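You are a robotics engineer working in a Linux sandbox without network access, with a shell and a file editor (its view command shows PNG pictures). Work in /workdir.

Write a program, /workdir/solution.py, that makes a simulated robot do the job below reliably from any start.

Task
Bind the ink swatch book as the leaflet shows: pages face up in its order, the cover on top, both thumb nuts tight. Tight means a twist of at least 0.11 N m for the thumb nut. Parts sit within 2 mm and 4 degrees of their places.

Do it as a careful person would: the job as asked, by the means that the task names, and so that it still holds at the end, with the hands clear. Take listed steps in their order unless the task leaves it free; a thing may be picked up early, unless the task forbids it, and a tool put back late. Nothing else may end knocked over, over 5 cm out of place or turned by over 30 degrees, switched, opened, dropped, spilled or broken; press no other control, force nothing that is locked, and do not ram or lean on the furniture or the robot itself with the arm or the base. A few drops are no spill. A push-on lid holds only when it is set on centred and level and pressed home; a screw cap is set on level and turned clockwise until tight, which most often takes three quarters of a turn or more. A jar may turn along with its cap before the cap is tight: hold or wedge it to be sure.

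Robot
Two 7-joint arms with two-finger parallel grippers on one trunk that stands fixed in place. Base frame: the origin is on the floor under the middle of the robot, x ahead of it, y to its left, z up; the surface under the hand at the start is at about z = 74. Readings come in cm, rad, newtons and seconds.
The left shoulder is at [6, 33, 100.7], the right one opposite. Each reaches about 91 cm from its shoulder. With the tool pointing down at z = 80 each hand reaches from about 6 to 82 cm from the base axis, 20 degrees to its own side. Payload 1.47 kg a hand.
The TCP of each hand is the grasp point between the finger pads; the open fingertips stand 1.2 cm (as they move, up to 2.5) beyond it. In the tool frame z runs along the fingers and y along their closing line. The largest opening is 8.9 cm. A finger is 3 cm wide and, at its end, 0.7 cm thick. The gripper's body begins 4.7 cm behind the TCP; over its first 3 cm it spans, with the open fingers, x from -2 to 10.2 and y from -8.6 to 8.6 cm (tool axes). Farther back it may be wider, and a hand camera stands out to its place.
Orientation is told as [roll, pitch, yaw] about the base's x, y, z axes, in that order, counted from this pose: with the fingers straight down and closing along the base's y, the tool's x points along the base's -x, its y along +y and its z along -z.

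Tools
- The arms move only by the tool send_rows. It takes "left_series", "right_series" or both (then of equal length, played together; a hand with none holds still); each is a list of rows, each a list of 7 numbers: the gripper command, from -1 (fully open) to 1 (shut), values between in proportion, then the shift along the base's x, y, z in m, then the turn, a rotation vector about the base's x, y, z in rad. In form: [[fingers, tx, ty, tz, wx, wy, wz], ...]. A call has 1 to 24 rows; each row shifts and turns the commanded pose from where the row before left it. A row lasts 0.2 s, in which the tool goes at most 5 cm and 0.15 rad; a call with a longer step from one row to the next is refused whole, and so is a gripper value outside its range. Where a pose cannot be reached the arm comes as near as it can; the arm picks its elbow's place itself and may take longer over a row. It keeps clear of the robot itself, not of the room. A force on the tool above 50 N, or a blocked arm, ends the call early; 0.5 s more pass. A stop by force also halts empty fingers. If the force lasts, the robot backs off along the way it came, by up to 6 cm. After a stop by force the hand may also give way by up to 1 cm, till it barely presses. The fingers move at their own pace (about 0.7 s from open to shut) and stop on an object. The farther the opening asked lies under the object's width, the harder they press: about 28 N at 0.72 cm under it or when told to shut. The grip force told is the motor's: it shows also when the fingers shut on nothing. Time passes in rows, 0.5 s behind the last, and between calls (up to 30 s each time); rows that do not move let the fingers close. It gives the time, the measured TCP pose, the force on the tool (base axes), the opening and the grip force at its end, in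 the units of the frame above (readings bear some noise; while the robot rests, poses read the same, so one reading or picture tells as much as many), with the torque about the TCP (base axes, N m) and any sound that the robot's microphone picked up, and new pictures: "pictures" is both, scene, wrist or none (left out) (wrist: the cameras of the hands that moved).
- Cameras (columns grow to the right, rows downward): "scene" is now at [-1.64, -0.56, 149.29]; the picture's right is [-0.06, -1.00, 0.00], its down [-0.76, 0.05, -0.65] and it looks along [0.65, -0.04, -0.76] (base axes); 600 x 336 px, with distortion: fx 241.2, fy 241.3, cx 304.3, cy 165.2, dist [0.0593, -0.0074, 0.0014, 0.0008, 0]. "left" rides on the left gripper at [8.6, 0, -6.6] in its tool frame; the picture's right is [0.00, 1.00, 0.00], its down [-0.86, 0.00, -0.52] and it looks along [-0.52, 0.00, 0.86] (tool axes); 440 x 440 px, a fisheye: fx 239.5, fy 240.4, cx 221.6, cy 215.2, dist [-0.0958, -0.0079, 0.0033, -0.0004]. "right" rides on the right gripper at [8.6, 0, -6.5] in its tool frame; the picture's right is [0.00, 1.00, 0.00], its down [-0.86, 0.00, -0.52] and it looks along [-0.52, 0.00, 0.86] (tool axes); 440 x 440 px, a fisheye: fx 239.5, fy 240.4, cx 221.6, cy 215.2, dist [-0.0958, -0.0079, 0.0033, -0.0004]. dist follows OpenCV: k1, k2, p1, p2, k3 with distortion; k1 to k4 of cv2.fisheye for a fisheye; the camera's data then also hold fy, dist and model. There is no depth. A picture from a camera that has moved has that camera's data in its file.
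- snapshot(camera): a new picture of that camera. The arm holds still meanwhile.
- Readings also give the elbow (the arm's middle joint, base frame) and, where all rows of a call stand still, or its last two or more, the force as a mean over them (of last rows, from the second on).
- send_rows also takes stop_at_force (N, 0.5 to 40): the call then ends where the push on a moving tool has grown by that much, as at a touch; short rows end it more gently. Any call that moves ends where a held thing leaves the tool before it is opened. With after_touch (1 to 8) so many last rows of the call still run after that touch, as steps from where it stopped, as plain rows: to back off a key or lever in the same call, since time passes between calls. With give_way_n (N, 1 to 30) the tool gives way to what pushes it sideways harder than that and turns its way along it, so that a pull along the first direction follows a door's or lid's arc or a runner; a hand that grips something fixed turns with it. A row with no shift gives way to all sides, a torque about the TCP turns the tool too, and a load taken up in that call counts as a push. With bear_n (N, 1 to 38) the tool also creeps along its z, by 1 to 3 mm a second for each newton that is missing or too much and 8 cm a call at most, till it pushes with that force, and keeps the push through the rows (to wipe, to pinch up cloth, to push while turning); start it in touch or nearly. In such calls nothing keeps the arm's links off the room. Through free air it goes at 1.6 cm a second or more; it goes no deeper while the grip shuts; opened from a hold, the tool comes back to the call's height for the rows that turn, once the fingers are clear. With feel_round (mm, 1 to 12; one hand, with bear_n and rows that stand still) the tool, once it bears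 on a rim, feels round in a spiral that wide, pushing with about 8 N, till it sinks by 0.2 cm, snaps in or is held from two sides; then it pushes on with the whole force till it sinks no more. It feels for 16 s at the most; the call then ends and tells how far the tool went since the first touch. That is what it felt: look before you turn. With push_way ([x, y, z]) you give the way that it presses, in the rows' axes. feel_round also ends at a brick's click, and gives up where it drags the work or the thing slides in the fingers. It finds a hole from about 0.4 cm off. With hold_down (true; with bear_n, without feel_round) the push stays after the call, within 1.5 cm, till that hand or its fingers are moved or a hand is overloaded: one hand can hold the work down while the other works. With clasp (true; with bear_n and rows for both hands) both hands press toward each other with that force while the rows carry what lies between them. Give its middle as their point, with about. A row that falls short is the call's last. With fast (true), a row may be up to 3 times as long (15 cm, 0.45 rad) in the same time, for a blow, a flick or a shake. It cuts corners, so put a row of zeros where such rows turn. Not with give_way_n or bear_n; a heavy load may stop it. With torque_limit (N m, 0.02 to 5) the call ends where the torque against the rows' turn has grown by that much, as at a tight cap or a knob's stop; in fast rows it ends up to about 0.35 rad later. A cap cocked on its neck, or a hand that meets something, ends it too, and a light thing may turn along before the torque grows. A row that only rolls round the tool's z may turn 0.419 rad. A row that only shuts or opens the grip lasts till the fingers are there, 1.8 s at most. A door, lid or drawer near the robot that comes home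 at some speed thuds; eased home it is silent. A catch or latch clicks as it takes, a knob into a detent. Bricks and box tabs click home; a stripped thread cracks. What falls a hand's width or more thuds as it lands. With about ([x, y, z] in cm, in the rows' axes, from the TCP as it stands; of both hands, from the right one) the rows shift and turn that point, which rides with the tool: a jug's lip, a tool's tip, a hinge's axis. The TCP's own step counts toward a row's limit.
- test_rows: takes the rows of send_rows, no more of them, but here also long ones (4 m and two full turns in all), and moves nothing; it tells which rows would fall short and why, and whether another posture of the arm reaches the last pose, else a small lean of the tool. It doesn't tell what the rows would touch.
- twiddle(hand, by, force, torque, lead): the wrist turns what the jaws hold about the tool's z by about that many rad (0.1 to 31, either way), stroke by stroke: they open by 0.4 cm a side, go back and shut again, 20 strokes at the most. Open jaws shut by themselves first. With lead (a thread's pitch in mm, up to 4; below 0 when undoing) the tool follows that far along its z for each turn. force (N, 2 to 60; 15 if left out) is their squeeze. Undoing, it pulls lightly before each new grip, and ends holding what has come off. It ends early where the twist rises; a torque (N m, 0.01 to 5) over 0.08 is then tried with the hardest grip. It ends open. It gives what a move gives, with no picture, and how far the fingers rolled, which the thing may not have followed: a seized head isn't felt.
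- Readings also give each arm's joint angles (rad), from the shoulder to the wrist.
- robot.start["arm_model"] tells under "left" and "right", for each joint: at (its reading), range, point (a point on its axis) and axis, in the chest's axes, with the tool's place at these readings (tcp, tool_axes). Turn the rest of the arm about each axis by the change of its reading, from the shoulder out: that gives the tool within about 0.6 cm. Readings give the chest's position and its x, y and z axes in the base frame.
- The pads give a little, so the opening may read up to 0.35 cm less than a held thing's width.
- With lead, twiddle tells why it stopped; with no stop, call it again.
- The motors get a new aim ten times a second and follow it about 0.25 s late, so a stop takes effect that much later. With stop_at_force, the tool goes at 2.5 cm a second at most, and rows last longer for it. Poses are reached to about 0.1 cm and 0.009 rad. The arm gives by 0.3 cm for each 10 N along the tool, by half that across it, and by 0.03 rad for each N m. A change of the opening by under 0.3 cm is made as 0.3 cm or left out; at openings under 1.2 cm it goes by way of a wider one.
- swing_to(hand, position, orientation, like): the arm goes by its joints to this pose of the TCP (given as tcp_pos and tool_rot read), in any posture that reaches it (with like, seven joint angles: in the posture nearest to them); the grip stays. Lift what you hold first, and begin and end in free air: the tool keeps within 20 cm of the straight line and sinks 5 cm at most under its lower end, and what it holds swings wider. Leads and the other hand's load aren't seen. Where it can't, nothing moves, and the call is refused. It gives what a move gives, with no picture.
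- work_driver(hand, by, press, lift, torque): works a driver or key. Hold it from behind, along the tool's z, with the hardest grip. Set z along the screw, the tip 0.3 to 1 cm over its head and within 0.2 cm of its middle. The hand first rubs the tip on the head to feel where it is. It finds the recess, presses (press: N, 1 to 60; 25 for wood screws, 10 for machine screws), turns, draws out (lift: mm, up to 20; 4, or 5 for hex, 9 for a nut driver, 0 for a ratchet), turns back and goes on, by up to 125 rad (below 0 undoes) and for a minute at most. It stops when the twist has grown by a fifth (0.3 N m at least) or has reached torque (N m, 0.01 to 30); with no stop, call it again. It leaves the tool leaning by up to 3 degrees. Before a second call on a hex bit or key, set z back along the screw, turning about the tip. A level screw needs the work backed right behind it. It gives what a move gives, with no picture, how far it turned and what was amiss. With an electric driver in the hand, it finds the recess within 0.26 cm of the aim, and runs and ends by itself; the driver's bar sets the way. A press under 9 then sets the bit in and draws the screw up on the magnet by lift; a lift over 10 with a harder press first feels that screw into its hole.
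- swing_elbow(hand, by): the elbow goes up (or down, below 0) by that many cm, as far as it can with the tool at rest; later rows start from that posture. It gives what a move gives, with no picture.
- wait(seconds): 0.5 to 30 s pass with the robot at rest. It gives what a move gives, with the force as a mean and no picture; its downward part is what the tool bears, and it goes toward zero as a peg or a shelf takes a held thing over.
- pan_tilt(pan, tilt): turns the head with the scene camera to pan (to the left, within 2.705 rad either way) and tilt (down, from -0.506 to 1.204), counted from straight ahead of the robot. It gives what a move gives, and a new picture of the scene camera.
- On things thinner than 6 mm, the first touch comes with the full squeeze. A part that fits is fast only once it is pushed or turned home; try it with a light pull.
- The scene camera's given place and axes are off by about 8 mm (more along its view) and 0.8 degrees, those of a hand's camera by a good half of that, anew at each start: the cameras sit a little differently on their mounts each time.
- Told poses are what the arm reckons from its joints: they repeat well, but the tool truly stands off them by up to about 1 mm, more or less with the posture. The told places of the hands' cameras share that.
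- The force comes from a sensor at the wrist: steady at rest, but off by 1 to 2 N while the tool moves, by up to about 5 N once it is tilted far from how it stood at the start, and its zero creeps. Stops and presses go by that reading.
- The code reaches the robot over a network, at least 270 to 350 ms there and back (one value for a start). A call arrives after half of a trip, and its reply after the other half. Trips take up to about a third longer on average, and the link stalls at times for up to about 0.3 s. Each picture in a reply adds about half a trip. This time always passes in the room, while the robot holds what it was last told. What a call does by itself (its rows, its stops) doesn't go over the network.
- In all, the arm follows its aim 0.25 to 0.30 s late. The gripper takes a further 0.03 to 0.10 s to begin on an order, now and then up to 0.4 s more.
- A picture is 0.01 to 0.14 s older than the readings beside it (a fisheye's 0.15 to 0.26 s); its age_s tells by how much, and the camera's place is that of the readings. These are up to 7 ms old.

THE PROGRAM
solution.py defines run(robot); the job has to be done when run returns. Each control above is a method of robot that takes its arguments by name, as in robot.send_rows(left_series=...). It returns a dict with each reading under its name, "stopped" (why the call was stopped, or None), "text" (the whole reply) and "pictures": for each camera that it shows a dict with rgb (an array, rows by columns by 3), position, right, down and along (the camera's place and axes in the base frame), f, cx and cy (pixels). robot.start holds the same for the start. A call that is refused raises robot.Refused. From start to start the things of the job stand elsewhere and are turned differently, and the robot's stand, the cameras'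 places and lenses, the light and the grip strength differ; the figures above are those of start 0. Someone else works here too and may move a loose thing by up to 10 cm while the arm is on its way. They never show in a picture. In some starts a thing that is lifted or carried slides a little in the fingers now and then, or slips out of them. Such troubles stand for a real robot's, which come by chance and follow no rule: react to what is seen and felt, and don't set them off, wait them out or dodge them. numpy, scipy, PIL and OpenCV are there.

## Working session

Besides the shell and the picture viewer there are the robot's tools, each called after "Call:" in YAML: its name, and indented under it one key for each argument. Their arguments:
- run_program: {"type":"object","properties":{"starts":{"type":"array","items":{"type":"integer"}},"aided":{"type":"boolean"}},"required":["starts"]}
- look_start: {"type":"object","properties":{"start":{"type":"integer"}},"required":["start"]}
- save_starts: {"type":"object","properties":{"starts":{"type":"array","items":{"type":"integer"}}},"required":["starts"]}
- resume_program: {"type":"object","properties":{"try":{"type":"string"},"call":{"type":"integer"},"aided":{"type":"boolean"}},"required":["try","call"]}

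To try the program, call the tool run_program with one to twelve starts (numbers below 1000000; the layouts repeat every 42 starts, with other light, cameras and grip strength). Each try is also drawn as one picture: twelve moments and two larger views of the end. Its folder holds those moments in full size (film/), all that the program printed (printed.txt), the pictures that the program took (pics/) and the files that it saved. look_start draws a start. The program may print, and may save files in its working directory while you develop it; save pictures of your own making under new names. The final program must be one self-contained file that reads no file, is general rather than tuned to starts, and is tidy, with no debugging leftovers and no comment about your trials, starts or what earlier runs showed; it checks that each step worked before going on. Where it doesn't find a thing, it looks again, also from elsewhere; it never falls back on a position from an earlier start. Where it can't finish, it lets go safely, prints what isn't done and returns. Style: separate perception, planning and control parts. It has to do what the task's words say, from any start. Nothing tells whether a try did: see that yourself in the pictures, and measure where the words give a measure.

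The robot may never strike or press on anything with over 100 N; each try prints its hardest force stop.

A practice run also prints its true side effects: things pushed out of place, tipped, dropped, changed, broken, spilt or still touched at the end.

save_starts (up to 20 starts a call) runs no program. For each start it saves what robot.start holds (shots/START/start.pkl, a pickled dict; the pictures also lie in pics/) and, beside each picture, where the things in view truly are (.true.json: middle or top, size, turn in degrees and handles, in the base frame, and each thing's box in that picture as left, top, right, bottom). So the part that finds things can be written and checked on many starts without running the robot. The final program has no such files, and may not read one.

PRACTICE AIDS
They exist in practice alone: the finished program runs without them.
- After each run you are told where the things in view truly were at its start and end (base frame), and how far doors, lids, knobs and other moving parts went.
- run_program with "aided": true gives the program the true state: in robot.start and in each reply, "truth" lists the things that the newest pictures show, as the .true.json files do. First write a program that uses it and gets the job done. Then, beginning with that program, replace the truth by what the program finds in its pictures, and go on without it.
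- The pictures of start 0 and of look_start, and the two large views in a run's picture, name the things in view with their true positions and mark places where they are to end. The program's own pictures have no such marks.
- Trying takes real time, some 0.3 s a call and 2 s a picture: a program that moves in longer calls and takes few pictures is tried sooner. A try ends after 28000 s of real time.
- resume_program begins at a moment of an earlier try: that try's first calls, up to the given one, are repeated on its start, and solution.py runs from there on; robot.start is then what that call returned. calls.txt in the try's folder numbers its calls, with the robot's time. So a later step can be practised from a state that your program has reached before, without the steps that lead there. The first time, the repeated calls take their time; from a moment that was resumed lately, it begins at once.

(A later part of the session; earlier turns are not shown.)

View /workdir/v.png

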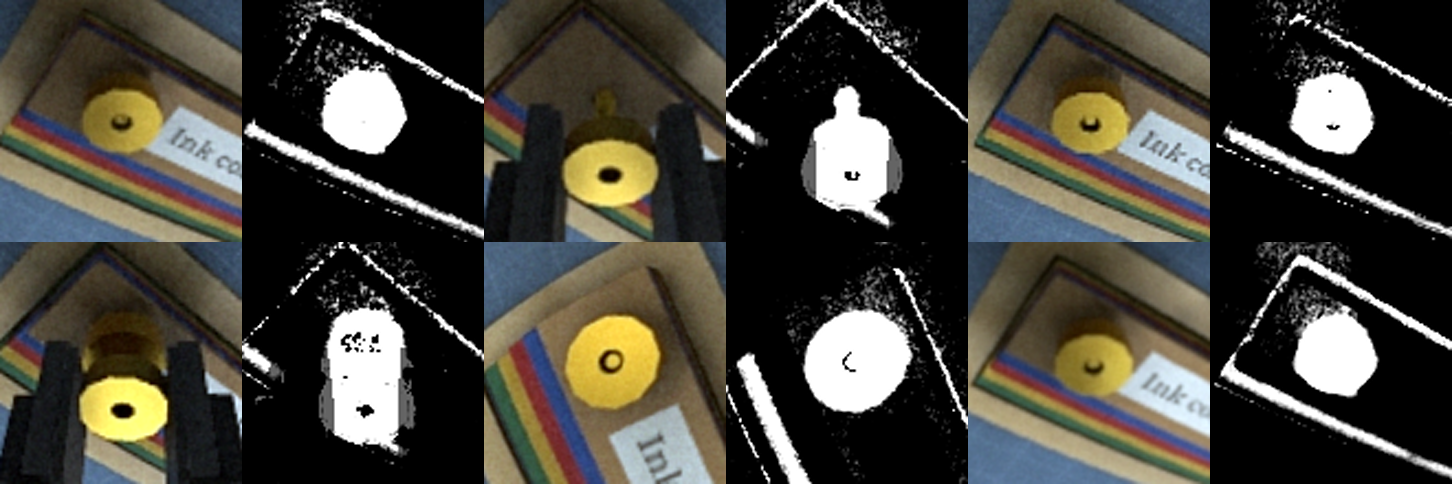

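```bash
cd /workdir/dev && ls && cat build.sh && cat src/a_head.py && cat rec.py
```

```text
base.py
build.sh
cal.pkl
cam.py
collect.py
data.py
ed.py
fit0.py
fit1.py
mkexp.py
mont.py
old
rec.py
show.py
sol.py
src
summ.py
t1.py
t2.py
t3.py
t4.py
t5.py
tplan.py
x0.npy
#!/bin/bash
# build.sh: sol.py (dev, with recorder) ; build.sh dev -> solution.py with recorder ; build.sh final -> clean solution.py
cd /workdir/dev; cat src/[a-z]_*.py rec.py > sol.py
[ "$1" = dev ] && cp sol.py ../solution.py
[ "$1" = final ] && cat src/[a-z]_*.py | grep -v '# dev$' > ../solution.py
exit 0
"""Binds the ink swatch book: pages and cover onto the posts, then both thumb nuts tight.

Lengths are in cm and angles in rad. Poses are 4 x 4 matrices in board axes unless said otherwise.
The file has five parts: known shapes, perception, planning, control and the job.
"""
from collections import namedtuple
from copy import copy
from functools import lru_cache
from itertools import permutations, product

import cv2
import numpy as np
from scipy.ndimage import gaussian_filter1d
from scipy.optimize import least_squares
from scipy.spatial.transform import Rotation

# =============================================================================
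# Known shapes and geometry
# =============================================================================

Rect = namedtuple("Rect", "x depth length")  # middle along x, size along x, size along y
Sheet = namedtuple("Sheet", "name outline label")

# Board axes: the origin is the middle of the top of the wooden frame round the
# binding plate, x points to the book's spine. A sheet's axes lie likewise on its top.
FRAME = Rect(0, 8.2, 15.7)
POCKET = Rect(0, 5.8, 13.3)
BOARD = Rect(-1.95, 28.0, 54.0)
MAT = Rect(-1.95, 27.2, 53.2)
MAT_Z, TABLE_Z, RISER_Z, POST_TIP_Z = -0.3, -1.2, 0.5, 2.1
POST_X, POST_Y = 1.55, 4.6
POSTS = {"left": np.array([POST_X, POST_Y, 0]), "right": np.array([POST_X, -POST_Y, 0])}

# Leaflet axes: the origin is the middle of its foot, x runs up its face.
LEAFLET = Rect(15.5, 31.0, 42.0)
LEAFLET_SLOPE = 1.05
STRIPES_AT, STRIPE_WIDTH = np.array([3.0, -13.3, 0]), 0.6

SHEET_THICKNESS, HOLE_INSET, HOLE_RADIUS = 0.23, 1.3, 0.28
PAGES = [Sheet(name, Rect(0, depth, 13.2), Rect(-0.6, depth - 2.4, 12.0))
         for name, depth in (("green", 5.4), ("gold", 4.8), ("red", 4.2), ("blue", 3.6))]
COVER = Sheet("cover", Rect(0, 3.0, 13.2), Rect(0, 1.8, 6.0))

# Nut axes: the origin is the middle of its head, z points away from its collar.
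NUT_RADIUS, NUT_HEAD, COLLAR_RADIUS, NUT_FOOT = 1.025, 0.8, 0.7, 0.7
NUT_OUTLINE = Rect(0, 2 * NUT_RADIUS, 2 * NUT_RADIUS)
THREAD_TOP_Z, THREAD_PITCH = 1.7, 0.09

# Colours once a picture has been balanced on the mat.
COLOURS = {
    "mat": (62, 82, 105), "table": (92, 105, 116), "wood": (122, 113, 86), "plate": (37, 40, 43),
    "paper": (159, 174, 181), "green": (50, 82, 65), "gold": (140, 126, 62), "red": (103, 42, 44),
    "blue": (48, 73, 129), "cover": (113, 98, 72),
}

TABLE_GUESS = 74.0
FULL_OPENING = 8.87
X, Y, Z = np.eye(3)
TOOL_DOWN = np.diag([-1.0, 1.0, -1.0])


class Trouble(Exception):
    """A step did not work out."""


class Stuck(Trouble):
    """An arm did not get where it was sent."""


def rotation(vector):
    return Rotation.from_rotvec(vector).as_matrix()


def rotation_vector(matrix):
    return Rotation.from_matrix(matrix).as_rotvec()


def pose_of(position=(0, 0, 0), axes=np.eye(3)):
    pose = np.eye(4)
    pose[:3, :3], pose[:3, 3] = axes, position
    return pose


def nudge(six):
    """The pose made of a shift and a rotation vector."""
    return pose_of(six[:3], rotation(six[3:]))


def shifted(pose, shift):
    return pose_of(shift) @ pose


def inverse(pose):
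    return np.linalg.inv(pose)


def carry(pose, points):
    """Points given in the axes of a pose, in the axes that the pose is given in."""
    return np.asarray(points, float) @ pose[:3, :3].T + pose[:3, 3]


def unit(vectors):
    return vectors / (np.linalg.norm(vectors, axis=-1, keepdims=True) + 1e-12)


def bearing(vector):
    return np.arctan2(vector[1], vector[0])


def yaw_of(pose):
    return bearing(pose[:3, 0])


def tilt_of(pose):
    return np.arccos(np.clip(pose[2, 2], -1, 1))


def difference(a, b):
    """The shift and the turn that lead from pose b to pose a."""
    return a[:3, 3] - b[:3, 3], rotation_vector(a[:3, :3] @ b[:3, :3].T)


def gap(a, b):
    """Distance and angle between two poses."""
    return np.linalg.norm(difference(a, b), axis=1)


def grown(rect, margin):
    return Rect(rect.x, rect.depth + 2 * margin, rect.length + 2 * margin)


def outside(rect, points):
    """How far points lie outside a rectangle (below 0: inside)."""
    return np.maximum(np.abs(points[..., 0] - rect.x) - rect.depth / 2, np.abs(points[..., 1]) - rect.length / 2)


def lattice(xs, ys, z=0.0):
    x, y = np.meshgrid(xs, ys, indexing="ij")
    return np.stack([x, y, np.full_like(x, z, dtype=float)], -1)


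def circle(count):
    angles = np.arange(count) * 2 * np.pi / count
    return np.stack([np.cos(angles), np.sin(angles), 0 * angles], -1)


def holes_of(sheet):
    return np.array([[sheet.outline.depth / 2 - HOLE_INSET, y, 0] for y in (POST_Y, -POST_Y)])


def tool_axes(yaw, lean=0.0, roll=0.0):
    """The tool pointing down, leant about its closing line (camera up) and rolled across that."""
    return rotation(yaw * Z) @ rotation(lean * Y) @ rotation(roll * X) @ TOOL_DOWN


def tip_depth(opening):
    """How far the fingertips stand beyond the TCP; they swing on 5.5 cm links."""
    return np.sqrt(5.5 ** 2 - (opening / 2 - 0.9) ** 2) - 3.0


def gripper_boxes(opening):
    """Corners of boxes round the fingers and the body, in tool axes."""
    half, tip = opening / 2, tip_depth(opening)
    finger = [((-1.0, 1.0), (half, half + 0.7), (tip - 2.0, tip)),
              ((-1.6, 1.6), (half, half + 0.7), (tip - 4.5, tip - 1.2)),
              ((-1.2, 1.2), (half, half + 1.4), (tip - 4.5, tip - 1.7)),
              ((-1.8, 1.8), (half, half + 2.2), (tip - 7.0, tip - 3.6)),
              ((-1.5, 1.5), (half, half + 4.4), (tip - 7.0, tip - 5.0))]
    boxes = [np.array(list(product(*box))) * [1, side, 1] for box in finger for side in (1, -1)]
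    return boxes + [np.array(list(product((-2, 3.8), np.linspace(-5.5, 5.5, 9), (-6.0, -4.5))))]



@lru_cache(maxsize=64)
def hand_points(opening):
    """Points on the fingers, the body, the camera and the wrist, in tool axes."""
    half, tip = opening / 2, tip_depth(opening)
    sections = [(1.0, 0.7, 0.0), (1.5, 0.7, 1.2), (1.5, 1.4, 1.9), (1.8, 2.2, 3.6), (1.8, 4.4, 5.0)]
    fingers = [lattice(np.linspace(-wide, wide, 5), side * (half + np.linspace(0, thick, 3)), tip - back)
               for wide, thick, back in sections for side in (1, -1)]
    body = [lattice(np.linspace(-2, 4, 4), np.linspace(-6, 6, 7), -4.5),
            lattice(np.linspace(4, 11, 5), np.linspace(-2.5, 2.5, 3), -4.5),
            lattice([12.0], [-2.5, 2.5], -8.0)]
    wrist = [6 * circle(8) - back * Z for back in (9, 15, 21, 28)]
    return np.concatenate([part.reshape(-1, 3) for part in fingers + body + wrist])


# ---- development only: recording proxy
import pickle as _pk, traceback as _tb
np.set_printoptions(precision=3, suppress=True, linewidth=250, legacy='1.25')
class _Rec:
    def __init__(s, robot):
        s._r = robot; s.start = robot.start; s.Refused = robot.Refused; s.log = [('start', {}, robot.start)]; s.notes = []; s.t = 0
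    def __getattr__(s, name):
        def call(**kw):
            try: o = getattr(s._r, name)(**kw)
            except s.Refused as e:
                s.log.append((name, kw, {'refused': str(e)})); trace('REFUSED', e); raise
            s.t = o.get('time_s', s.t)
            s.log.append((name, kw, o)); return o
        return call
    def note(s, *a): s.notes.append((len(s.log) - 1,) + a)
    def save(s): _pk.dump((s.log, s.notes), open('log.pkl', 'wb'))
_R = None
def trace(*a):
    if _R is None: return
    with open('trace.txt', 'a') as f:
        print(len(_R.log) - 1, '%.0f' % _R.t, *[round(float(v), 3) if isinstance(v, float) else str(v).replace('array', '') for v in a], file=f)
def checkpoint(bench):
    L = bench.layout
    trace('CHECKPOINT')
    _pk.dump(dict(call=len(_R.log) - 1, arms={n: dict(board=a.board, mount=a.mount, grip=a.grip, aim=a.aim) for n, a in bench.arms.items()}, at_work=bench.at_work, leaflet=L.leaflet, nuts=L.nuts, capped=L.capped, risers={s.name: p for s, p in L.risers.items()}), open('state%d.pkl' % (len(_R.log) - 1), 'wb'))
_run = run
def run(robot):
    global _R
    _R = _Rec(robot)
    try: _run(_R)
    except BaseException: trace(_tb.format_exc()[-700:]); print('EXC')
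    finally: _R.save()
```

```bash
cd /workdir/dev && cat src/b_see.py
```

```text
# =============================================================================
# Perception
# =============================================================================

# Points on the edges of a thing, the edges' directions, the way out of the surface
# that each edge bounds, that surface's colour, and the height of the wall under the edge.
Edges = namedtuple("Edges", "points tangents outward colours walls")


def tint(rgb):
    """Two log colour ratios and the log brightness."""
    red, green, blue = np.moveaxis(np.log(np.maximum(rgb, 0) + 6.0), -1, 0)
    return np.stack([red - green, blue - green, (red + green + blue) / 3], -1)


def likeness(rgb, colour, slack=1.0):
    """From 0 to 1, how much pixels look like a colour in any shade."""
    apart = (tint(rgb) - tint(np.asarray(colour, float))) / (np.array([0.13, 0.2, 0.5]) * slack)
    return np.exp(-0.5 * np.sum(apart ** 2, -1))


def camera_pose(picture):
    """The told pose of a picture's camera in the base frame."""
    axes = np.column_stack([picture["right"], picture["down"], picture["along"]])
    return pose_of(picture["position"], rotation(rotation_vector(axes)))


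class View:
    """A hand camera's fisheye picture with the place it was taken from."""

    def __init__(self, picture, board, mount, tool, opening):
        self.told = inverse(board) @ camera_pose(picture)
        self.focal = np.array([picture["f"], picture["fy"]])
        self.centre = np.array([picture["cx"], picture["cy"]])
        self.lens = np.r_[picture["dist"][::-1], 1.0]
        self.tool, self.opening = tool, opening
        self.rgb, self.gain = np.asarray(picture["rgb"], np.float32), 1.0
        self.remount(mount)
        self.balance(self.rgb[self.free > 0], COLOURS["table"])

    def remount(self, mount):
        """Corrects the camera's told place and masks the rim and the gripper."""
        self.pose = self.told @ mount
        self.free = np.zeros(self.rgb.shape[:2], np.uint8)
        lit = cv2.medianBlur((self.rgb.max(-1) > 12).astype(np.uint8), 5)
        cv2.fillConvexPoly(self.free, cv2.convexHull(cv2.findNonZero(lit)), 1)
        for box in gripper_boxes(self.opening):
            corners = self.project(carry(self.tool, box)).round().astype(np.int32)
            cv2.fillConvexPoly(self.free, cv2.convexHull(corners), 0)
        self.free = cv2.erode(self.free, np.ones((7, 7), np.uint8), borderValue=0)

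    def balance(self, samples, colour):
        gain = (np.array(colour) / np.maximum(np.median(samples, 0), 1)).astype(np.float32)
        self.rgb, self.gain = self.rgb * gain, self.gain * gain

    def balance_on_mat(self, board=np.eye(4)):
        spots = lattice(np.arange(-15, 12, 0.5), np.arange(-26, 26, 0.5), MAT_Z)
        rgb, seen = self.sample(carry(board, spots[(outside(FRAME, spots) > 1) & (outside(MAT, spots) < -0.7)]))
        if seen.sum() > 150:
            hues = tint(rgb[seen])[:, :2]
            spread = np.linalg.norm(hues - np.median(hues, 0), axis=1)
            self.balance(rgb[seen][spread <= np.median(spread)], COLOURS["mat"])

    def project(self, points, pose=None):
        pose = self.pose if pose is None else pose
        local = (points - pose[:3, 3]) @ pose[:3, :3]
        angle = np.arctan2(np.hypot(local[..., 0], local[..., 1]), local[..., 2]).clip(0, 1.5)
        radius = angle * np.polyval(self.lens, angle ** 2)
        return unit(local[..., :2]) * radius[..., None] * self.focal + self.centre

    def at(self, pixels):
        """The colours at pixels, and which of them show the room."""
        shape = pixels.shape[:-1]
        table = pixels.reshape(shape[0], -1, 2).astype(np.float32)
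        return (cv2.remap(self.rgb, table, None, cv2.INTER_LINEAR).reshape(*shape, 3),
                cv2.remap(self.free, table, None, cv2.INTER_NEAREST).reshape(shape) > 0)

    def sample(self, points):
        return self.at(self.project(points))

    def screened(self, points, screens):
        """Which points lie behind any of these flat things (pose, outline)."""
        hidden = np.zeros(points.shape[:-1], bool)
        for pose, outline in screens:
            eye, local = carry(inverse(pose), self.pose[:3, 3]), carry(inverse(pose), points)
            share = eye[2] / np.maximum(eye[2] - local[..., 2:], 1e-6)
            hidden |= (local[..., 2] < 0) & (outside(outline, eye + share * (local - eye)) < 0)
        return hidden


# ---- Fitting known outlines to the edges in pictures

def rect_edges(rect, colour, z=0.0, hollow=False, wall=0.0, spacing=0.4):
    points, outward = [], []
    for normal, along, across, extent in ((X, Y, rect.depth, rect.length), (Y, X, rect.length, rect.depth)):
        for side, step in product((1, -1), np.linspace(-1, 1, max(4, int(extent / spacing)))):
            points.append([rect.x, 0, z] + side * normal * across / 2 + along * step * (extent / 2 - 0.25))
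            outward.append(side * normal * (-1 if hollow else 1))
    return plane_edges(np.array(points), np.array(outward), colour, wall)


def plane_edges(points, outward, colour, wall):
    count = len(points)
    return Edges(points, np.cross(Z, outward), outward, np.tile(COLOURS[colour], (count, 1)), np.full(count, wall))


def joined(*parts):
    return Edges(*(np.concatenate(field) for field in zip(*parts)))


def sheet_edges(sheet):
    holes = [plane_edges(hole + HOLE_RADIUS * circle(10), -circle(10), sheet.name, 0.0) for hole in holes_of(sheet)]
    return joined(rect_edges(sheet.outline, sheet.name, wall=SHEET_THICKNESS), rect_edges(sheet.label, "paper"), *holes)


FRAME_EDGES = rect_edges(FRAME, "wood", spacing=0.3)
EMPTY_FRAME_EDGES = joined(FRAME_EDGES, rect_edges(POCKET, "wood", hollow=True))
EMPTY_BOARD_EDGES = joined(EMPTY_FRAME_EDGES, rect_edges(MAT, "mat", MAT_Z, spacing=1.5))


class EdgeMatch:
    """Where one picture shows the edges of a thing, sought within `reach` pixels of a guess."""

    STEP, MARGIN = 0.5, 6

    def __init__(self, view, edges, pose, reach, screens=()):
        eye = carry(inverse(pose), view.pose[:3, 3])
        wall_in_sight = np.sum((eye - edges.points) * edges.outward, 1) > 0
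        points = edges.points - np.outer(wall_in_sight * edges.walls / 2, Z)
        pixels, ahead, beyond = (view.project(carry(pose, points + 0.01 * way))
                                 for way in (0, edges.tangents, edges.outward))
        along = unit(ahead - pixels)
        normals = along[:, ::-1] * [1, -1]
        normals *= np.sign(np.sum(normals * (beyond - pixels), 1))[:, None]

        count = int(reach / self.STEP) + self.MARGIN
        offsets = np.arange(-count, count + 1) * self.STEP
        lines = pixels[:, None] + normals[:, None] * offsets[:, None]
        profile = np.mean([view.at(lines + side * along[:, None])[0] for side in (-1, 0, 1)], 0)
        slope = np.linalg.norm(gaussian_filter1d(profile, 1.5, axis=1, order=1), axis=2) / self.STEP
        like = likeness(profile, edges.colours[:, None], slack=1.6)
        within, without = np.roll(like, self.MARGIN - 1, 1), np.roll(like, 1 - self.MARGIN, 1)
        before, after = np.roll(slope, 1, 1), np.roll(slope, -1, 1)
        score = np.sqrt(slope) * (within - without) * (slope > np.maximum(before, after)) * (slope > 2.5)
        score[:, np.abs(offsets) > reach] = 0
        best = np.arange(len(points)), score.argmax(1)
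        bend = np.minimum(before[best] - 2 * slope[best] + after[best], -1e-6)
        offset = offsets[best[1]] + self.STEP * (before[best] - after[best]) / (2 * bend)

        in_sight = view.at(pixels)[1] & ~view.screened(carry(pose, points), screens)
        found = in_sight & (score[best] > 0.3)
        self.view, self.in_sight = view, in_sight.sum()
        self.points, self.normals = points[found], normals[found]
        self.pixels = (pixels + normals * offset[:, None])[found]

    def misses(self, pose, camera=None):
        return np.sum((self.view.project(carry(pose, self.points), camera) - self.pixels) * self.normals, 1)


def agreement(matches, pose):
    """The share of the edge points in sight that lie on an edge in the pictures."""
    hits = sum(np.sum(np.abs(match.misses(pose)) < 1.0) for match in matches)
    return hits / max(sum(match.in_sight for match in matches), 25)


def robust_solution(misses, start):
    return least_squares(misses, start, loss="cauchy", f_scale=0.5, x_scale="jac", max_nfev=40).x


LEVEL = np.array([3, 3, 3, 1e-4, 1e-4, 1.0])
FREE = np.array([3, 3, 3, 0.3, 0.3, 1.0])


def fit_pose(views, edges, guess, leeway, reaches=(8, 4, 2, 2), screens=()):
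    """Refines a pose, with this leeway along and about its axes; gives it and the agreement."""
    change = np.zeros(6)
    for reach in reaches:
        matches = [EdgeMatch(view, edges, guess @ nudge(change * leeway), reach, screens) for view in views]

        def misses(trial):
            pose = guess @ nudge(trial * leeway)
            return np.concatenate([match.misses(pose) * 2 / reach for match in matches] + [0.3 * trial])

        change = robust_solution(misses, change)
    pose = guess @ nudge(change * leeway)
    return pose, agreement(matches, pose)


def calibrate(views):
    """From views of the empty board: how the camera sits on its mount and where the board truly is."""
    leeway = np.r_[LEVEL, 1, 1, 1, 0.02, 0.02, 0.02]
    sightings = [(view, find_frame([view], (12, 14), 0.04)) for view in views]
    matches = [EdgeMatch(view, EMPTY_BOARD_EDGES, pose, 2) for view, pose in sightings if pose is not None]
    if len(matches) < 3:
        raise Trouble("the binding frame shows in too few pictures")

    def unpack(trial):
        return nudge((trial * leeway)[6:]), nudge((trial * leeway)[:6])

    def misses(trial):
        mount, board = unpack(trial)
        return np.concatenate([m.misses(board, m.view.told @ mount) / softness for m in matches] + [0.3 * trial])

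    change = np.zeros(12)
    for softness, reach in ((10, 5), (2, 3), (1, 2), (1, 2)):
        change = robust_solution(misses, change)
        mount, board = unpack(change)
        for view in views:
            view.remount(mount)
            view.balance_on_mat(board)
        matches = [EdgeMatch(view, EMPTY_BOARD_EDGES, board, reach) for view in views]
    if agreement(matches, board) < 0.6:
        raise Trouble("the pictures of the binding frame do not agree")
    return mount, board


def sighting_error(view, screens=()):
    """Where the board seems to be in a close picture; things near it seem off by as much."""
    leeway = np.array([0.05, 0.05, 0.05, 1e-4, 1e-4, 0.005])
    board, quality = fit_pose([view], FRAME_EDGES, np.eye(4), leeway, (6, 3, 2), screens)
    return board if quality > 0.6 else np.eye(4)


# ---- Finding things in a map of the work surface

class SurfaceMap:
    """Pictures laid out flat on a level plane."""

    CELL = 0.25

    def __init__(self, views, centre, half_size, screens=()):
        xs, ys = (centre[k] + np.arange(-half_size[k], half_size[k], self.CELL) for k in (0, 1))
        self.points = lattice(xs, ys, centre[2])
        self.rgb = np.zeros(self.points.shape, np.float32)
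        nearest = np.full(self.points.shape[:2], np.inf)
        for view in views:
            rgb, seen = view.sample(self.points)
            distance = np.linalg.norm(self.points - view.pose[:3, 3], axis=-1)
            better = seen & (distance < nearest) & ~view.screened(self.points, screens)
            self.rgb[better], nearest[better] = rgb[better], distance[better]
        self.seen = np.isfinite(nearest)

    def match(self, zones, yaws):
        """The best level pose of a pattern of zones (colour, rectangle, cut-out, weight), and its score."""
        steps = np.arange(-40, 41) * self.CELL
        layers = {name: np.where(self.seen, likeness(self.rgb, COLOURS[name], 1.3), 0.2).astype(np.float32)
                  for name in {zone[0] for zone in zones}}
        best_pose, best_score = None, -np.inf
        for yaw in yaws:
            spots = lattice(steps, steps) @ rotation(yaw * Z)
            score = 0
            for name, rect, cut, weight in zones:
                kernel = np.clip(0.5 - outside(rect, spots) / self.CELL, 0, 1)
                if cut is not None:
                    kernel *= np.clip(0.5 + outside(cut, spots) / self.CELL, 0, 1)
                score = score + cv2.filter2D(layers[name], -1, kernel * weight / kernel.sum(),
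                                             borderType=cv2.BORDER_CONSTANT)
            if score.max() > best_score:
                spot = self.points[np.unravel_index(score.argmax(), score.shape)]
                best_pose, best_score = pose_of(spot, rotation(yaw * Z)), score.max()
        return best_pose, best_score


def find_frame(views, half_size, yaw_range):
    """The pose of the empty binding frame, sought this far round where it is thought to be; or None."""
    zones = [("wood", FRAME, POCKET, 0.45), ("plate", POCKET, None, 0.35), ("mat", grown(FRAME, 1.2), FRAME, 0.2)]
    yaws = np.linspace(-yaw_range, yaw_range, 3 + 2 * int(yaw_range / 0.075))
    guess, score = SurfaceMap(views, (0, 0, 0), half_size).match(zones, yaws)
    if score < 0.35:
        return None
    for view in views:
        view.balance_on_mat(guess)
    pose, quality = fit_pose(views, EMPTY_FRAME_EDGES, guess, LEVEL, reaches=(16, 8, 4, 2))
    return pose if quality > 0.6 else None


def find_sheet(views, sheet, centre, half_size, screens):
    """The pose of a face-up sheet, sought this far round a point at about its height; or None."""
    zones = [(sheet.name, sheet.outline, sheet.label, 0.65), ("paper", sheet.label, None, 0.35),
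             (sheet.name, grown(sheet.outline, 0.8), sheet.outline, -0.3), (sheet.name, sheet.label, None, -0.2)]
    guess, score = SurfaceMap(views, centre, half_size, screens).match(zones, np.arange(72) * np.pi / 36)
    pose = track_sheet(views, sheet, guess) if score > 0.3 else None
    if pose is None or sheet.label.x != 0:
        return pose
    return spine_forward(views, sheet, pose)


def track_sheet(views, sheet, guess):
    """The pose of a sheet that is nearly where it is guessed to be, or None."""
    pose, quality = fit_pose(views, sheet_edges(sheet), guess, FREE, reaches=(12, 8, 4, 2, 2))
    return pose if quality > 0.55 else None


def spine_forward(views, sheet, pose):
    """Of a pose and its half turn, the one whose holes lie where the pictures show them."""
    holes = np.concatenate([hole + 0.12 * circle(6) for hole in holes_of(sheet)])

    def card_at_holes(trial):
        samples = [view.sample(carry(trial, holes)) for view in views]
        return sum(np.where(seen, likeness(rgb, COLOURS[sheet.name], 1.5), 0.5).sum() for rgb, seen in samples)

    return min((pose, pose @ pose_of(axes=rotation(np.pi * Z))), key=card_at_holes)


def read_leaflet(view):
    """The pages from the bottom up, as the stripes of the leaflet's view from above show
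    them, and the leaflet's pose; or None."""
    cell, face = 0.15, rotation(-LEAFLET_SLOPE * Y)
    pitch = round(STRIPE_WIDTH / cell)
    best_score, best = 0.4 ** len(PAGES), None
    for yaw in np.arange(-0.15, 0.16, 0.05):
        plane = pose_of((15, 0, TABLE_Z), rotation(yaw * Z) @ face)
        points = carry(plane, lattice(np.arange(-4, 12, cell), np.arange(-40, 20, 0.5)))
        rgb, seen = view.sample(points)
        likes = np.array([likeness(rgb, COLOURS[name], 1.5) for name in [p.name for p in PAGES] + ["paper"]])
        shares = [cv2.blur(like * seen / (likes.sum(0) + 0.02), (21, 3)) for like in likes[:-1]]
        for order in permutations(range(len(PAGES))):
            score = np.prod([np.roll(shares[k], -row * pitch, 0) for row, k in enumerate(order)], 0)
            if score.max() > best_score:
                lowest = points[np.unravel_index(score.argmax(), score.shape)]
                best_score, best = score.max(), (order, lowest + 1.5 * STRIPE_WIDTH * plane[:3, 0])
    if best is None:
        return None
    order, stripes = best
    eye, offset = view.pose[:3, 3], face @ STRIPES_AT
    stripes = eye + (stripes - eye) * (TABLE_Z + offset[2] - eye[2]) / (stripes[2] - eye[2])
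    return [PAGES[k] for k in order], pose_of(stripes - offset, face)
```

```bash
cd /workdir/dev && cat src/c_nut.py src/d_plan.py
```

```text
# ---- Thumb nuts

def brassiness(view, rgb):
    """From 0 to 1, how much pixels look like brass: yellower than wood or card, or glaring in all but blue."""
    redness, blueness, _ = np.moveaxis(tint(rgb), -1, 0)
    red, green, blue = np.moveaxis(rgb / view.gain, -1, 0)
    glare = (red > 240) & (green > 232) & (blue < green - 16)
    return np.maximum(np.clip((-0.33 - blueness) / 0.2, 0, 1) * (redness < 0.6), glare)


def spot_nuts(views, screens):
    """Rough places of the nuts that the pictures show, each from the nearest picture."""
    steps = np.arange(-11, 12) * SurfaceMap.CELL
    radii = np.linalg.norm(lattice(steps, steps), axis=-1)
    disc, ring = radii < 0.9, np.abs(radii - 2.3) < 0.4
    sightings = []
    for view in views:
        surface = SurfaceMap([view], (BOARD.x, 0, 0), (32, 45), screens)
        share = cv2.filter2D(brassiness(view, surface.rgb) * surface.seen, -1, disc / disc.sum() - ring / ring.sum())
        count, labels = cv2.connectedComponents((share > 0.55).astype(np.uint8))
        blobs = (surface.points[labels == k] for k in range(1, count))
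        sightings += [(np.linalg.norm(blob.mean(0) - view.pose[:3, 3]), blob.mean(0))
                      for blob in blobs if len(blob) > 8 and np.ptp(blob, axis=0).max() < 4]
    places = []
    for _, place in sorted(sightings, key=lambda sighting: sighting[0]):
        if all(np.linalg.norm(place - other) > 2 for other in places):
            places.append(place)
    return places


class NutPatch:
    """The part of a picture round a nut, to compare with the silhouette of a pose."""

    HEAD = np.concatenate([NUT_RADIUS * circle(16) + side * NUT_HEAD / 2 * Z for side in (1, -1)])
    COLLAR = np.concatenate([COLLAR_RADIUS * circle(12) - depth * Z for depth in (0, NUT_FOOT)])
    FACES = ((1, NUT_HEAD / 2), (-1, NUT_FOOT))
    RIM_LOSS = 0.7  # pixels of the rim that blur into the background

    def __init__(self, view, place, radius):
        half = int(radius * view.focal[0] / np.linalg.norm(place - view.pose[:3, 3]))
        steps = np.arange(-half, half + 1.0, 1.5)
        pixels = lattice(steps, steps)[..., :2] + view.project(place)
        rgb, seen = view.at(pixels)
        brass = brassiness(view, rgb) * seen
        solid = cv2.morphologyEx(brass, cv2.MORPH_CLOSE, cv2.getStructuringElement(cv2.MORPH_ELLIPSE, (11, 11)))
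        brightness = rgb[..., 0] / (np.median(rgb[..., 0][brass > 0.5]) if np.any(brass > 0.5) else 255)
        dark = np.clip((0.8 - brightness) / 0.5, 0, 1) * (cv2.erode(solid, np.ones((5, 5))) > 0.5)
        self.view, self.pixels = view, pixels[seen].astype(np.float32)
        self.brass, self.dark = np.maximum(brass, dark)[seen], dark[seen]

    def covered(self, points):
        hull = cv2.convexHull(self.view.project(points).astype(np.float32))[:, 0]
        normals = unit(np.roll(hull, -1, 0) - hull)[:, ::-1] * np.float32([1, -1])
        distance = (normals @ self.pixels.T - np.sum(normals * hull, 1)[:, None]).max(0)
        return np.clip(0.5 - (distance + self.RIM_LOSS) / 3, 0, 1)

    def misses(self, pose):
        body = np.maximum(self.covered(carry(pose, self.HEAD)), self.covered(carry(pose, self.COLLAR)))
        eye = unit(carry(inverse(pose), self.view.pose[:3, 3]))
        side, height = self.FACES[int(eye[2] < 0)]
        bore = self.covered(carry(pose, HOLE_RADIUS * circle(10) + side * height * Z)) * min(1, 2 * abs(eye[2]))
        return np.concatenate([body - self.brass, bore - self.dark])


def fit_nut(patches, guess, leeway):
    """Refines a nut's pose; gives it and the mismatch as a share of the brass in sight."""
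    def misses(trial):
        pose = guess @ nudge((trial - 1) * leeway)
        return np.concatenate([patch.misses(pose) for patch in patches] + [2 * (trial - 1)])

    result = least_squares(misses, np.ones(6), diff_step=0.01, max_nfev=12, ftol=1e-3)
    return guess @ nudge((result.x - 1) * leeway), 2 * result.cost / max(sum(p.brass.sum() for p in patches), 1)


def nut_patches(views, place, radius):
    return [patch for patch in (NutPatch(view, place, radius) for view in views) if patch.brass.sum() > 60]


def measure_nut(views, place):
    """The pose of the nut near a place, however it lies, from close pictures; or None."""
    patches = nut_patches(views, place, 2.6)
    if len(patches) < 2:
        return None
    place = fit_nut(patches, pose_of(place), np.array([1, 1, 1, 0, 0, 0]))[0][:3, 3]
    patches = nut_patches(views, place, 1.7)
    if len(patches) < 2:
        return None
    tips = [0 * X, np.pi * X] + [angle * axis for angle in (0.8, 1.6) for axis in circle(6)] + list(2.4 * circle(3))
    leeway = np.array([1, 1, 1, 1, 1, 0])
    fits = [fit_nut(patches, pose_of(place, rotation(tip)), leeway) for tip in tips]
    pose, mismatch = min(fits, key=lambda fit: fit[1])
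    return pose if mismatch < 0.35 else None



def track_nut(views, guess, leeway):
    """Where a nut is that can only have shifted from a guess, this freely along its axes; or None."""
    patches = nut_patches(views, guess[:3, 3], 1.9)
    if not patches:
        return None
    pose, mismatch = fit_nut(patches, guess, np.r_[leeway, 0, 0, 0])
    trace("track_nut", pose[:3, 3] - guess[:3, 3], mismatch)  # dev
    return pose[:3, 3] if mismatch < 0.5 else None


# =============================================================================
# Planning
# =============================================================================

TRAVEL_Z = POST_TIP_Z + 1.2  # the fingertips' height on the way
SHEET_BITE, LEAST_BITE = 0.65, 0.27  # how far the fingertips reach under a sheet's face
SHEET_PLAY, NUT_OPENING = 1.2, 3.3  # how much wider than a sheet, and how wide for a nut, the fingers open


class Reach:
    """The poses that one arm can give its tool.

    The wrist angle is 0 with the camera on the side away from the shoulder."""

    SPAN, WRIST_OFFSET, WRIST_LENGTH, WRIST_RANGE = 64.0, 7.6, 24.7, 2.65

    def __init__(self, shoulder):
        self.shoulder = shoulder

    def slack(self, tool):
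        x, y, z = (self.shoulder - tool[:3, 3]) @ tool[:3, :3]
        return self.SPAN - np.hypot(np.hypot(x, y) - self.WRIST_OFFSET, z + self.WRIST_LENGTH)

    def inward(self, place):
        return unit((self.shoulder - place) * [1, 1, 0])

    def yaw_for(self, place, wrist):
        return bearing(self.inward(place)) + wrist

    def coordinates(self, tool):
        """Position, tilt about x and y, and wrist angle."""
        axes = tool[:3, :3] @ TOOL_DOWN
        yaw = np.arctan2(axes[1, 0] - axes[0, 1], axes[0, 0] + axes[1, 1])
        wrist = (yaw - self.yaw_for(tool[:3, 3], 0) + np.pi) % (2 * np.pi) - np.pi
        return np.r_[tool[:3, 3], rotation_vector(axes @ rotation(-yaw * Z))[:2], wrist]

    def tool_at(self, coordinates):
        place, tilt = coordinates[:3], np.r_[coordinates[3:5], 0]
        return pose_of(place, rotation(tilt) @ tool_axes(self.yaw_for(place, coordinates[5])))

    def wrist(self, tool):
        return self.coordinates(tool)[5]

    def allows(self, tool):
        return self.slack(tool) > 0.4 and abs(self.wrist(tool)) < self.WRIST_RANGE


class Layout:
    """What is known to lie where."""

    def __init__(self):
        self.leaflet = pose_of((15, 0, TABLE_Z), rotation(-LEAFLET_SLOPE * Y))
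        self.sheets = {}  # the poses of loose sheets
        self.risers = {}  # the tops of the risers that they lay on at first
        self.nuts = []  # the places of loose nuts
        self.bound = []  # the sheets on the posts, from the bottom up
        self.capped = []  # the names of the posts that carry a nut
        self.mishaps = 0  # how often the present step has failed
        self.dice = np.random.default_rng(0)

    def whim(self):
        """A random cost that grows with the mishaps, so that a failed plan is not just repeated."""
        return 0.1 * self.mishaps * self.dice.random()

    def place_of(self, sheet):
        level = self.bound.index(sheet) if sheet in self.bound else len(self.bound)
        return pose_of((POST_X + HOLE_INSET - sheet.outline.depth / 2, 0, (level + 1) * SHEET_THICKNESS))

    def without(self, sheet):
        rest = copy(self)
        rest.sheets = {other: pose for other, pose in self.sheets.items() if other != sheet}
        return rest

    def book(self):
        return [(self.place_of(sheet), sheet.outline) for sheet in self.bound]

    def tops(self):
        """The upper faces (pose, outline) of everything on the table."""
        tops = [(pose_of(MAT_Z * Z), BOARD), (np.eye(4), FRAME), *self.book(),
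                (shifted(self.leaflet, -1.3 * X), grown(LEAFLET, 1.0))]
        tops += [(pose_of(post + POST_TIP_Z * Z), Rect(0, 0.6, 0.6)) for post in POSTS.values()]
        tops += [(pose_of(POSTS[name] + POST_TIP_Z * Z), NUT_OUTLINE) for name in self.capped]
        tops += [(pose, sheet.outline) for sheet, pose in self.sheets.items()]
        tops += [(pose, grown(sheet.outline, -0.7)) for sheet, pose in self.risers.items()]
        return tops + [(pose_of(place + NUT_RADIUS * Z), NUT_OUTLINE) for place in self.nuts]

    def drawings(self):
        """The flat things (pose, outline) that show parts which are not there."""
        return [(shifted(self.leaflet, -X), grown(LEAFLET, 1.0))]

    def not_nuts(self):
        """The flat things on which nothing counts as a loose nut."""
        screens = self.drawings() + ([] if COVER in self.bound else self.book())
        screens += [(pose_of(POSTS[name] + THREAD_TOP_Z * Z), grown(NUT_OUTLINE, 0.6)) for name in self.capped]
        return screens + [(pose, grown(sheet.outline, 0.4)) for sheet, pose in self.sheets.items()]

    def floor(self, points, margin=0.2):
        """The height of whatever stands under or over these points."""
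        heights = np.full(points.shape[:-1], TABLE_Z)
        for pose, outline in self.tops():
            offsets = points - pose[:3, 3]
            offsets[..., 2] = -offsets[..., :2] @ pose[:2, 2] / pose[2, 2]
            covered = outside(outline, offsets @ pose[:3, :3]) < margin
            heights[covered] = np.maximum(heights, pose[2, 3] + offsets[..., 2])[covered]
        return heights

    def headroom(self, tool, *openings):
        """How far the hand could sink before it meets something."""
        points = carry(tool, np.concatenate([hand_points(opening) for opening in openings]))
        return np.min(points[:, 2] - self.floor(points))

    def free_spots(self, room, near):
        """Points of the mat with this rectangle of bare mat round them, the nearest first."""
        spots = lattice(np.arange(-13, 10.0), np.arange(-24, 25.0), MAT_Z).reshape(-1, 3)
        probes = lattice(np.linspace(-1, 1, 9) * room.depth / 2, np.linspace(-1, 1, 11) * room.length / 2)
        bare = np.all(np.abs(self.floor(spots[:, None] + probes.reshape(-1, 3)) - MAT_Z) < 0.01, 1)
        return sorted(spots[bare], key=lambda spot: np.linalg.norm(spot - near))


def levelled(pose, height):
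    return pose_of((*pose[:2, 3], height), rotation(yaw_of(pose) * Z))


def flattened(pose):
    """A sheet's measured pose without a slight slope across its width, which pictures tell poorly."""
    slope = pose[2, 0] if abs(pose[2, 0]) < 0.1 else 0.0
    return pose @ pose_of(axes=rotation(slope * Y))


def settled_sheet(pose):
    """A sheet's measured pose, made exact where it lies flat on the risers, the mat or the table."""
    for support in (RISER_Z, MAT_Z, TABLE_Z):
        if abs(pose[2, 3] - support - SHEET_THICKNESS) < 0.3 and abs(pose[2, 0]) < 0.1 and abs(pose[2, 1]) < 0.02:
            return levelled(pose, support + SHEET_THICKNESS)
    return pose


def settled_nut(pose, layout):
    """A nut's measured pose, made exact where it stands on its collar or lies on its face."""
    floor = np.median(layout.floor(pose[:3, 3] + 0.5 * circle(7), margin=0))
    for axes, height in ((np.eye(3), NUT_FOOT), (rotation(np.pi * X), NUT_HEAD / 2)):
        if pose[:3, 2] @ axes[:, 2] > np.cos(0.25):
            resting = abs(pose[2, 3] - floor - height) < 0.4
            return pose_of((*pose[:2, 3], floor + height if resting else pose[2, 3]), axes)
    return pose


def in_free_air(tool, opening, reach, layout):
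    """A tool pose raised to travel height and drawn in till it is in reach and clear of everything."""
    tool = shifted(tool, max(0.0, TRAVEL_Z - carry(tool, hand_points(opening))[:, 2].min()) * Z)
    for _ in range(150):
        if reach.slack(tool) >= 0 and layout.headroom(tool, opening) > 0.8:
            return tool
        tool = shifted(tool, 0.25 * reach.inward(tool[:3, 3]))
    raise Trouble("there is no free way for the hand")


def route(start, goal, opening, reach, layout):
    """Poses in free air from over one pose to over another, turning the way that the wrist can."""
    first, last = reach.coordinates(start), reach.coordinates(goal)
    count = 2 + int(max(np.linalg.norm((last - first)[:3]) / 3.5, np.linalg.norm((last - first)[3:]) / 0.4))
    return [in_free_air(reach.tool_at(via), opening, reach, layout) for via in np.linspace(first, last, count)]


def pinch(tips, axes, width):
    """The tool pose that has the middle of its fingertips at this point."""
    return pose_of(tips - tip_depth(width) * axes[:, 2], axes)


def sheet_hold(sheet, start, goal, reach, layout):
    """The handiest way (cost, the tool's pose in the sheet's axes) to take a sheet from one pose to another; or None."""
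    depth = sheet.outline.depth
    inner = np.sign(reach.inward(goal[:3, 3]) @ goal[:3, 1])
    choices = product((0, 1.5, -1.5, 3, -3, 4, -4), np.arange(-0.2, 0.41, 0.1), np.arange(-0.12, 0.13, 0.04), (1, -1))
    ranked = sorted((0.01 * offset ** 2 + abs(lean) + 3 * abs(roll) + 0.25 * (way != inner) + layout.whim(),
                     offset, lean, roll, way) for offset, lean, roll, way in choices)
    for cost, offset, lean, roll, way in ranked:
        hold = pinch(np.array([0, offset, -SHEET_BITE]), tool_axes(way * np.pi / 2, lean, roll), depth)
        if reach.allows(start @ hold) and reach.allows(goal @ hold):
            room = layout.headroom(start @ hold, depth, depth + SHEET_PLAY)
            rise = np.clip(0.15 - room, 0, SHEET_BITE - LEAST_BITE - abs(roll) * depth / 2)
            if room + rise > -0.1:
                return cost, shifted(hold, rise * Z)
    return None


def plan_sheet_move(sheet, start, reaches, layout):
    """Which hand takes a sheet where, and how: to its place, or first to where the other hand can take over."""
    def best_move(source, goal):
        holds = {hand: sheet_hold(sheet, source, goal, reach, layout) for hand, reach in reaches.items()}
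        hands = sorted((hand for hand in holds if holds[hand]),
                       key=lambda hand: holds[hand][0] - 0.005 * reaches[hand].slack(source @ holds[hand][1]))
        return (hands[0], holds[hands[0]][1], goal) if hands else None

    place = layout.place_of(sheet)
    direct = best_move(start, place)
    if direct:
        return direct
    middle = np.mean([reach.shoulder for reach in reaches.values()], 0) * Y - 10 * X
    for spot in layout.free_spots(grown(sheet.outline, 1.6), middle)[:12]:
        relay = pose_of(spot + SHEET_THICKNESS * Z)
        if best_move(relay, place) and best_move(start, relay):
            return best_move(start, relay)
    raise Trouble(f"neither hand can take the {sheet.name} sheet")


def plan_setting_aside(tool, load, reach, layout):
    """The tool pose that sets a held thing of this outline down on bare mat, turned as it is."""
    for spot in layout.free_spots(grown(load, 2.0), tool[:3, 3]):
        goal = pose_of(spot + tip_depth(load.depth) * Z, tool[:3, :3])
        if reach.slack(goal) > 1:
            return goal
    return tool


def nut_hold(centre, yaw, lean, bite=0.4, offset=0.0):
    """The tool pose that holds the nut at this place by its rim."""
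    axes = tool_axes(yaw, lean)
    return pinch(centre + axes @ [offset, 0, bite], axes, 2 * NUT_RADIUS)


def stroke_yaws(post, lean, reach):
    """The tool's yaws, in clockwise order, at which it reaches a nut on this post with this lean."""
    yaws = reach.yaw_for(post, np.arange(2.4, -2.41, -0.1))
    return [yaw for yaw in yaws if reach.allows(nut_hold(post + POST_TIP_Z * Z, yaw, lean))]


def turning_lean(post, reach):
    """The least lean with which a hand can make good strokes on this post; infinite if there is none."""
    return next((lean for lean in (0, 0.15, 0.3, 0.45, 0.6) if len(stroke_yaws(post, lean, reach)) > 18), np.inf)


def nut_grasps(nut, leans, offsets, reach, layout):
    """The ways (cost, lean, tool pose) in which a hand can take a nut by its rim."""
    centre, axis = nut[:3, 3], nut[:3, 2]
    flat = abs(axis[2]) > 0.9
    yaws = np.arange(24) * np.pi / 12 + (0 if flat else bearing(axis))
    for yaw, lean in product(yaws, leans):
        askew = abs(tool_axes(yaw)[:, 1] @ axis)
        if askew > 0.27 or not reach.allows(nut_hold(centre, yaw, lean)):
            continue
        for offset, bite in product(offsets, (0.6, 0.4, 0.2)):
            tool = nut_hold(centre, yaw, lean, bite, offset)
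            if layout.headroom(tool, 2 * NUT_RADIUS, NUT_OPENING) > 0.15:
                cramped = layout.headroom(tool, NUT_OPENING + 1.2) < 0
                cost = (2 * askew + abs(offset) + 0.5 * abs(lean) + 0.3 * (bite < 0.3) + 0.2 * cramped
                        + 0.03 * abs(reach.wrist(tool) - 1.5) + layout.whim())
                yield cost, lean, tool
                break


def plan_nut_to_post(nut, post, reach, layout):
    """The handiest grasp with which a hand takes an upright nut and starts it on a post; or None."""
    lean = turning_lean(post, reach)
    if nut[2, 2] < 0.999 or lean > 0.3:
        return None
    return min(nut_grasps(nut, [lean], [0], reach, layout), key=lambda grasp: grasp[0], default=None)


def plan_righting(nut, reach, layout):
    """How to take a nut and with what lean to set it down, to bring it as nearly upright as can be; or None."""
    leans = np.arange(-0.45, 1.1, 0.15)
    options = []
    for cost, lean, tool in nut_grasps(nut, leans, (0, 0.3, -0.3, 0.6, -0.6), reach, layout):
        axis = nut[:3, 2] @ tool[:3, :3]
        for release in leans:
            tilt = np.arccos(np.clip((tool_axes(0, release) @ axis)[2], -1, 1))
            options.append((cost + 0.4 * abs(release) + 0.3 * tilt + 3 * max(0, tilt - 0.6), tool, release))
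    return min(options, key=lambda option: option[0], default=None)


def plan_staging(nut, tool, lean, hand, reaches, layout):
    """The tool pose that sets a held nut down on bare mat where both hands reach it."""
    reach, held = reaches[hand], carry(inverse(tool), nut[:3, 3])
    wrist = 0.0 if lean > 0.4 else reach.wrist(tool).clip(-2.3, 2.3)
    for spot in layout.free_spots(Rect(0, 8.0, 8.0), nut[:3, 3]):
        if all(other.slack(nut_hold(spot, 0, 0)) > 2 for other in reaches.values()):
            axes = tool_axes(reach.yaw_for(spot, wrist), lean)
            upright = abs((axes @ tool[:3, :3].T @ nut[:3, 2])[2])
            goal = pose_of(spot + (1.15 - 0.35 * upright ** 2) * Z - axes @ held, axes)
            room = layout.headroom(goal, 2 * NUT_RADIUS, NUT_OPENING)
            if reach.allows(goal) and room > -0.8:
                return shifted(goal, max(0.0, 0.1 - room) * Z)
    raise Trouble("there is no room on the mat for a nut")
```

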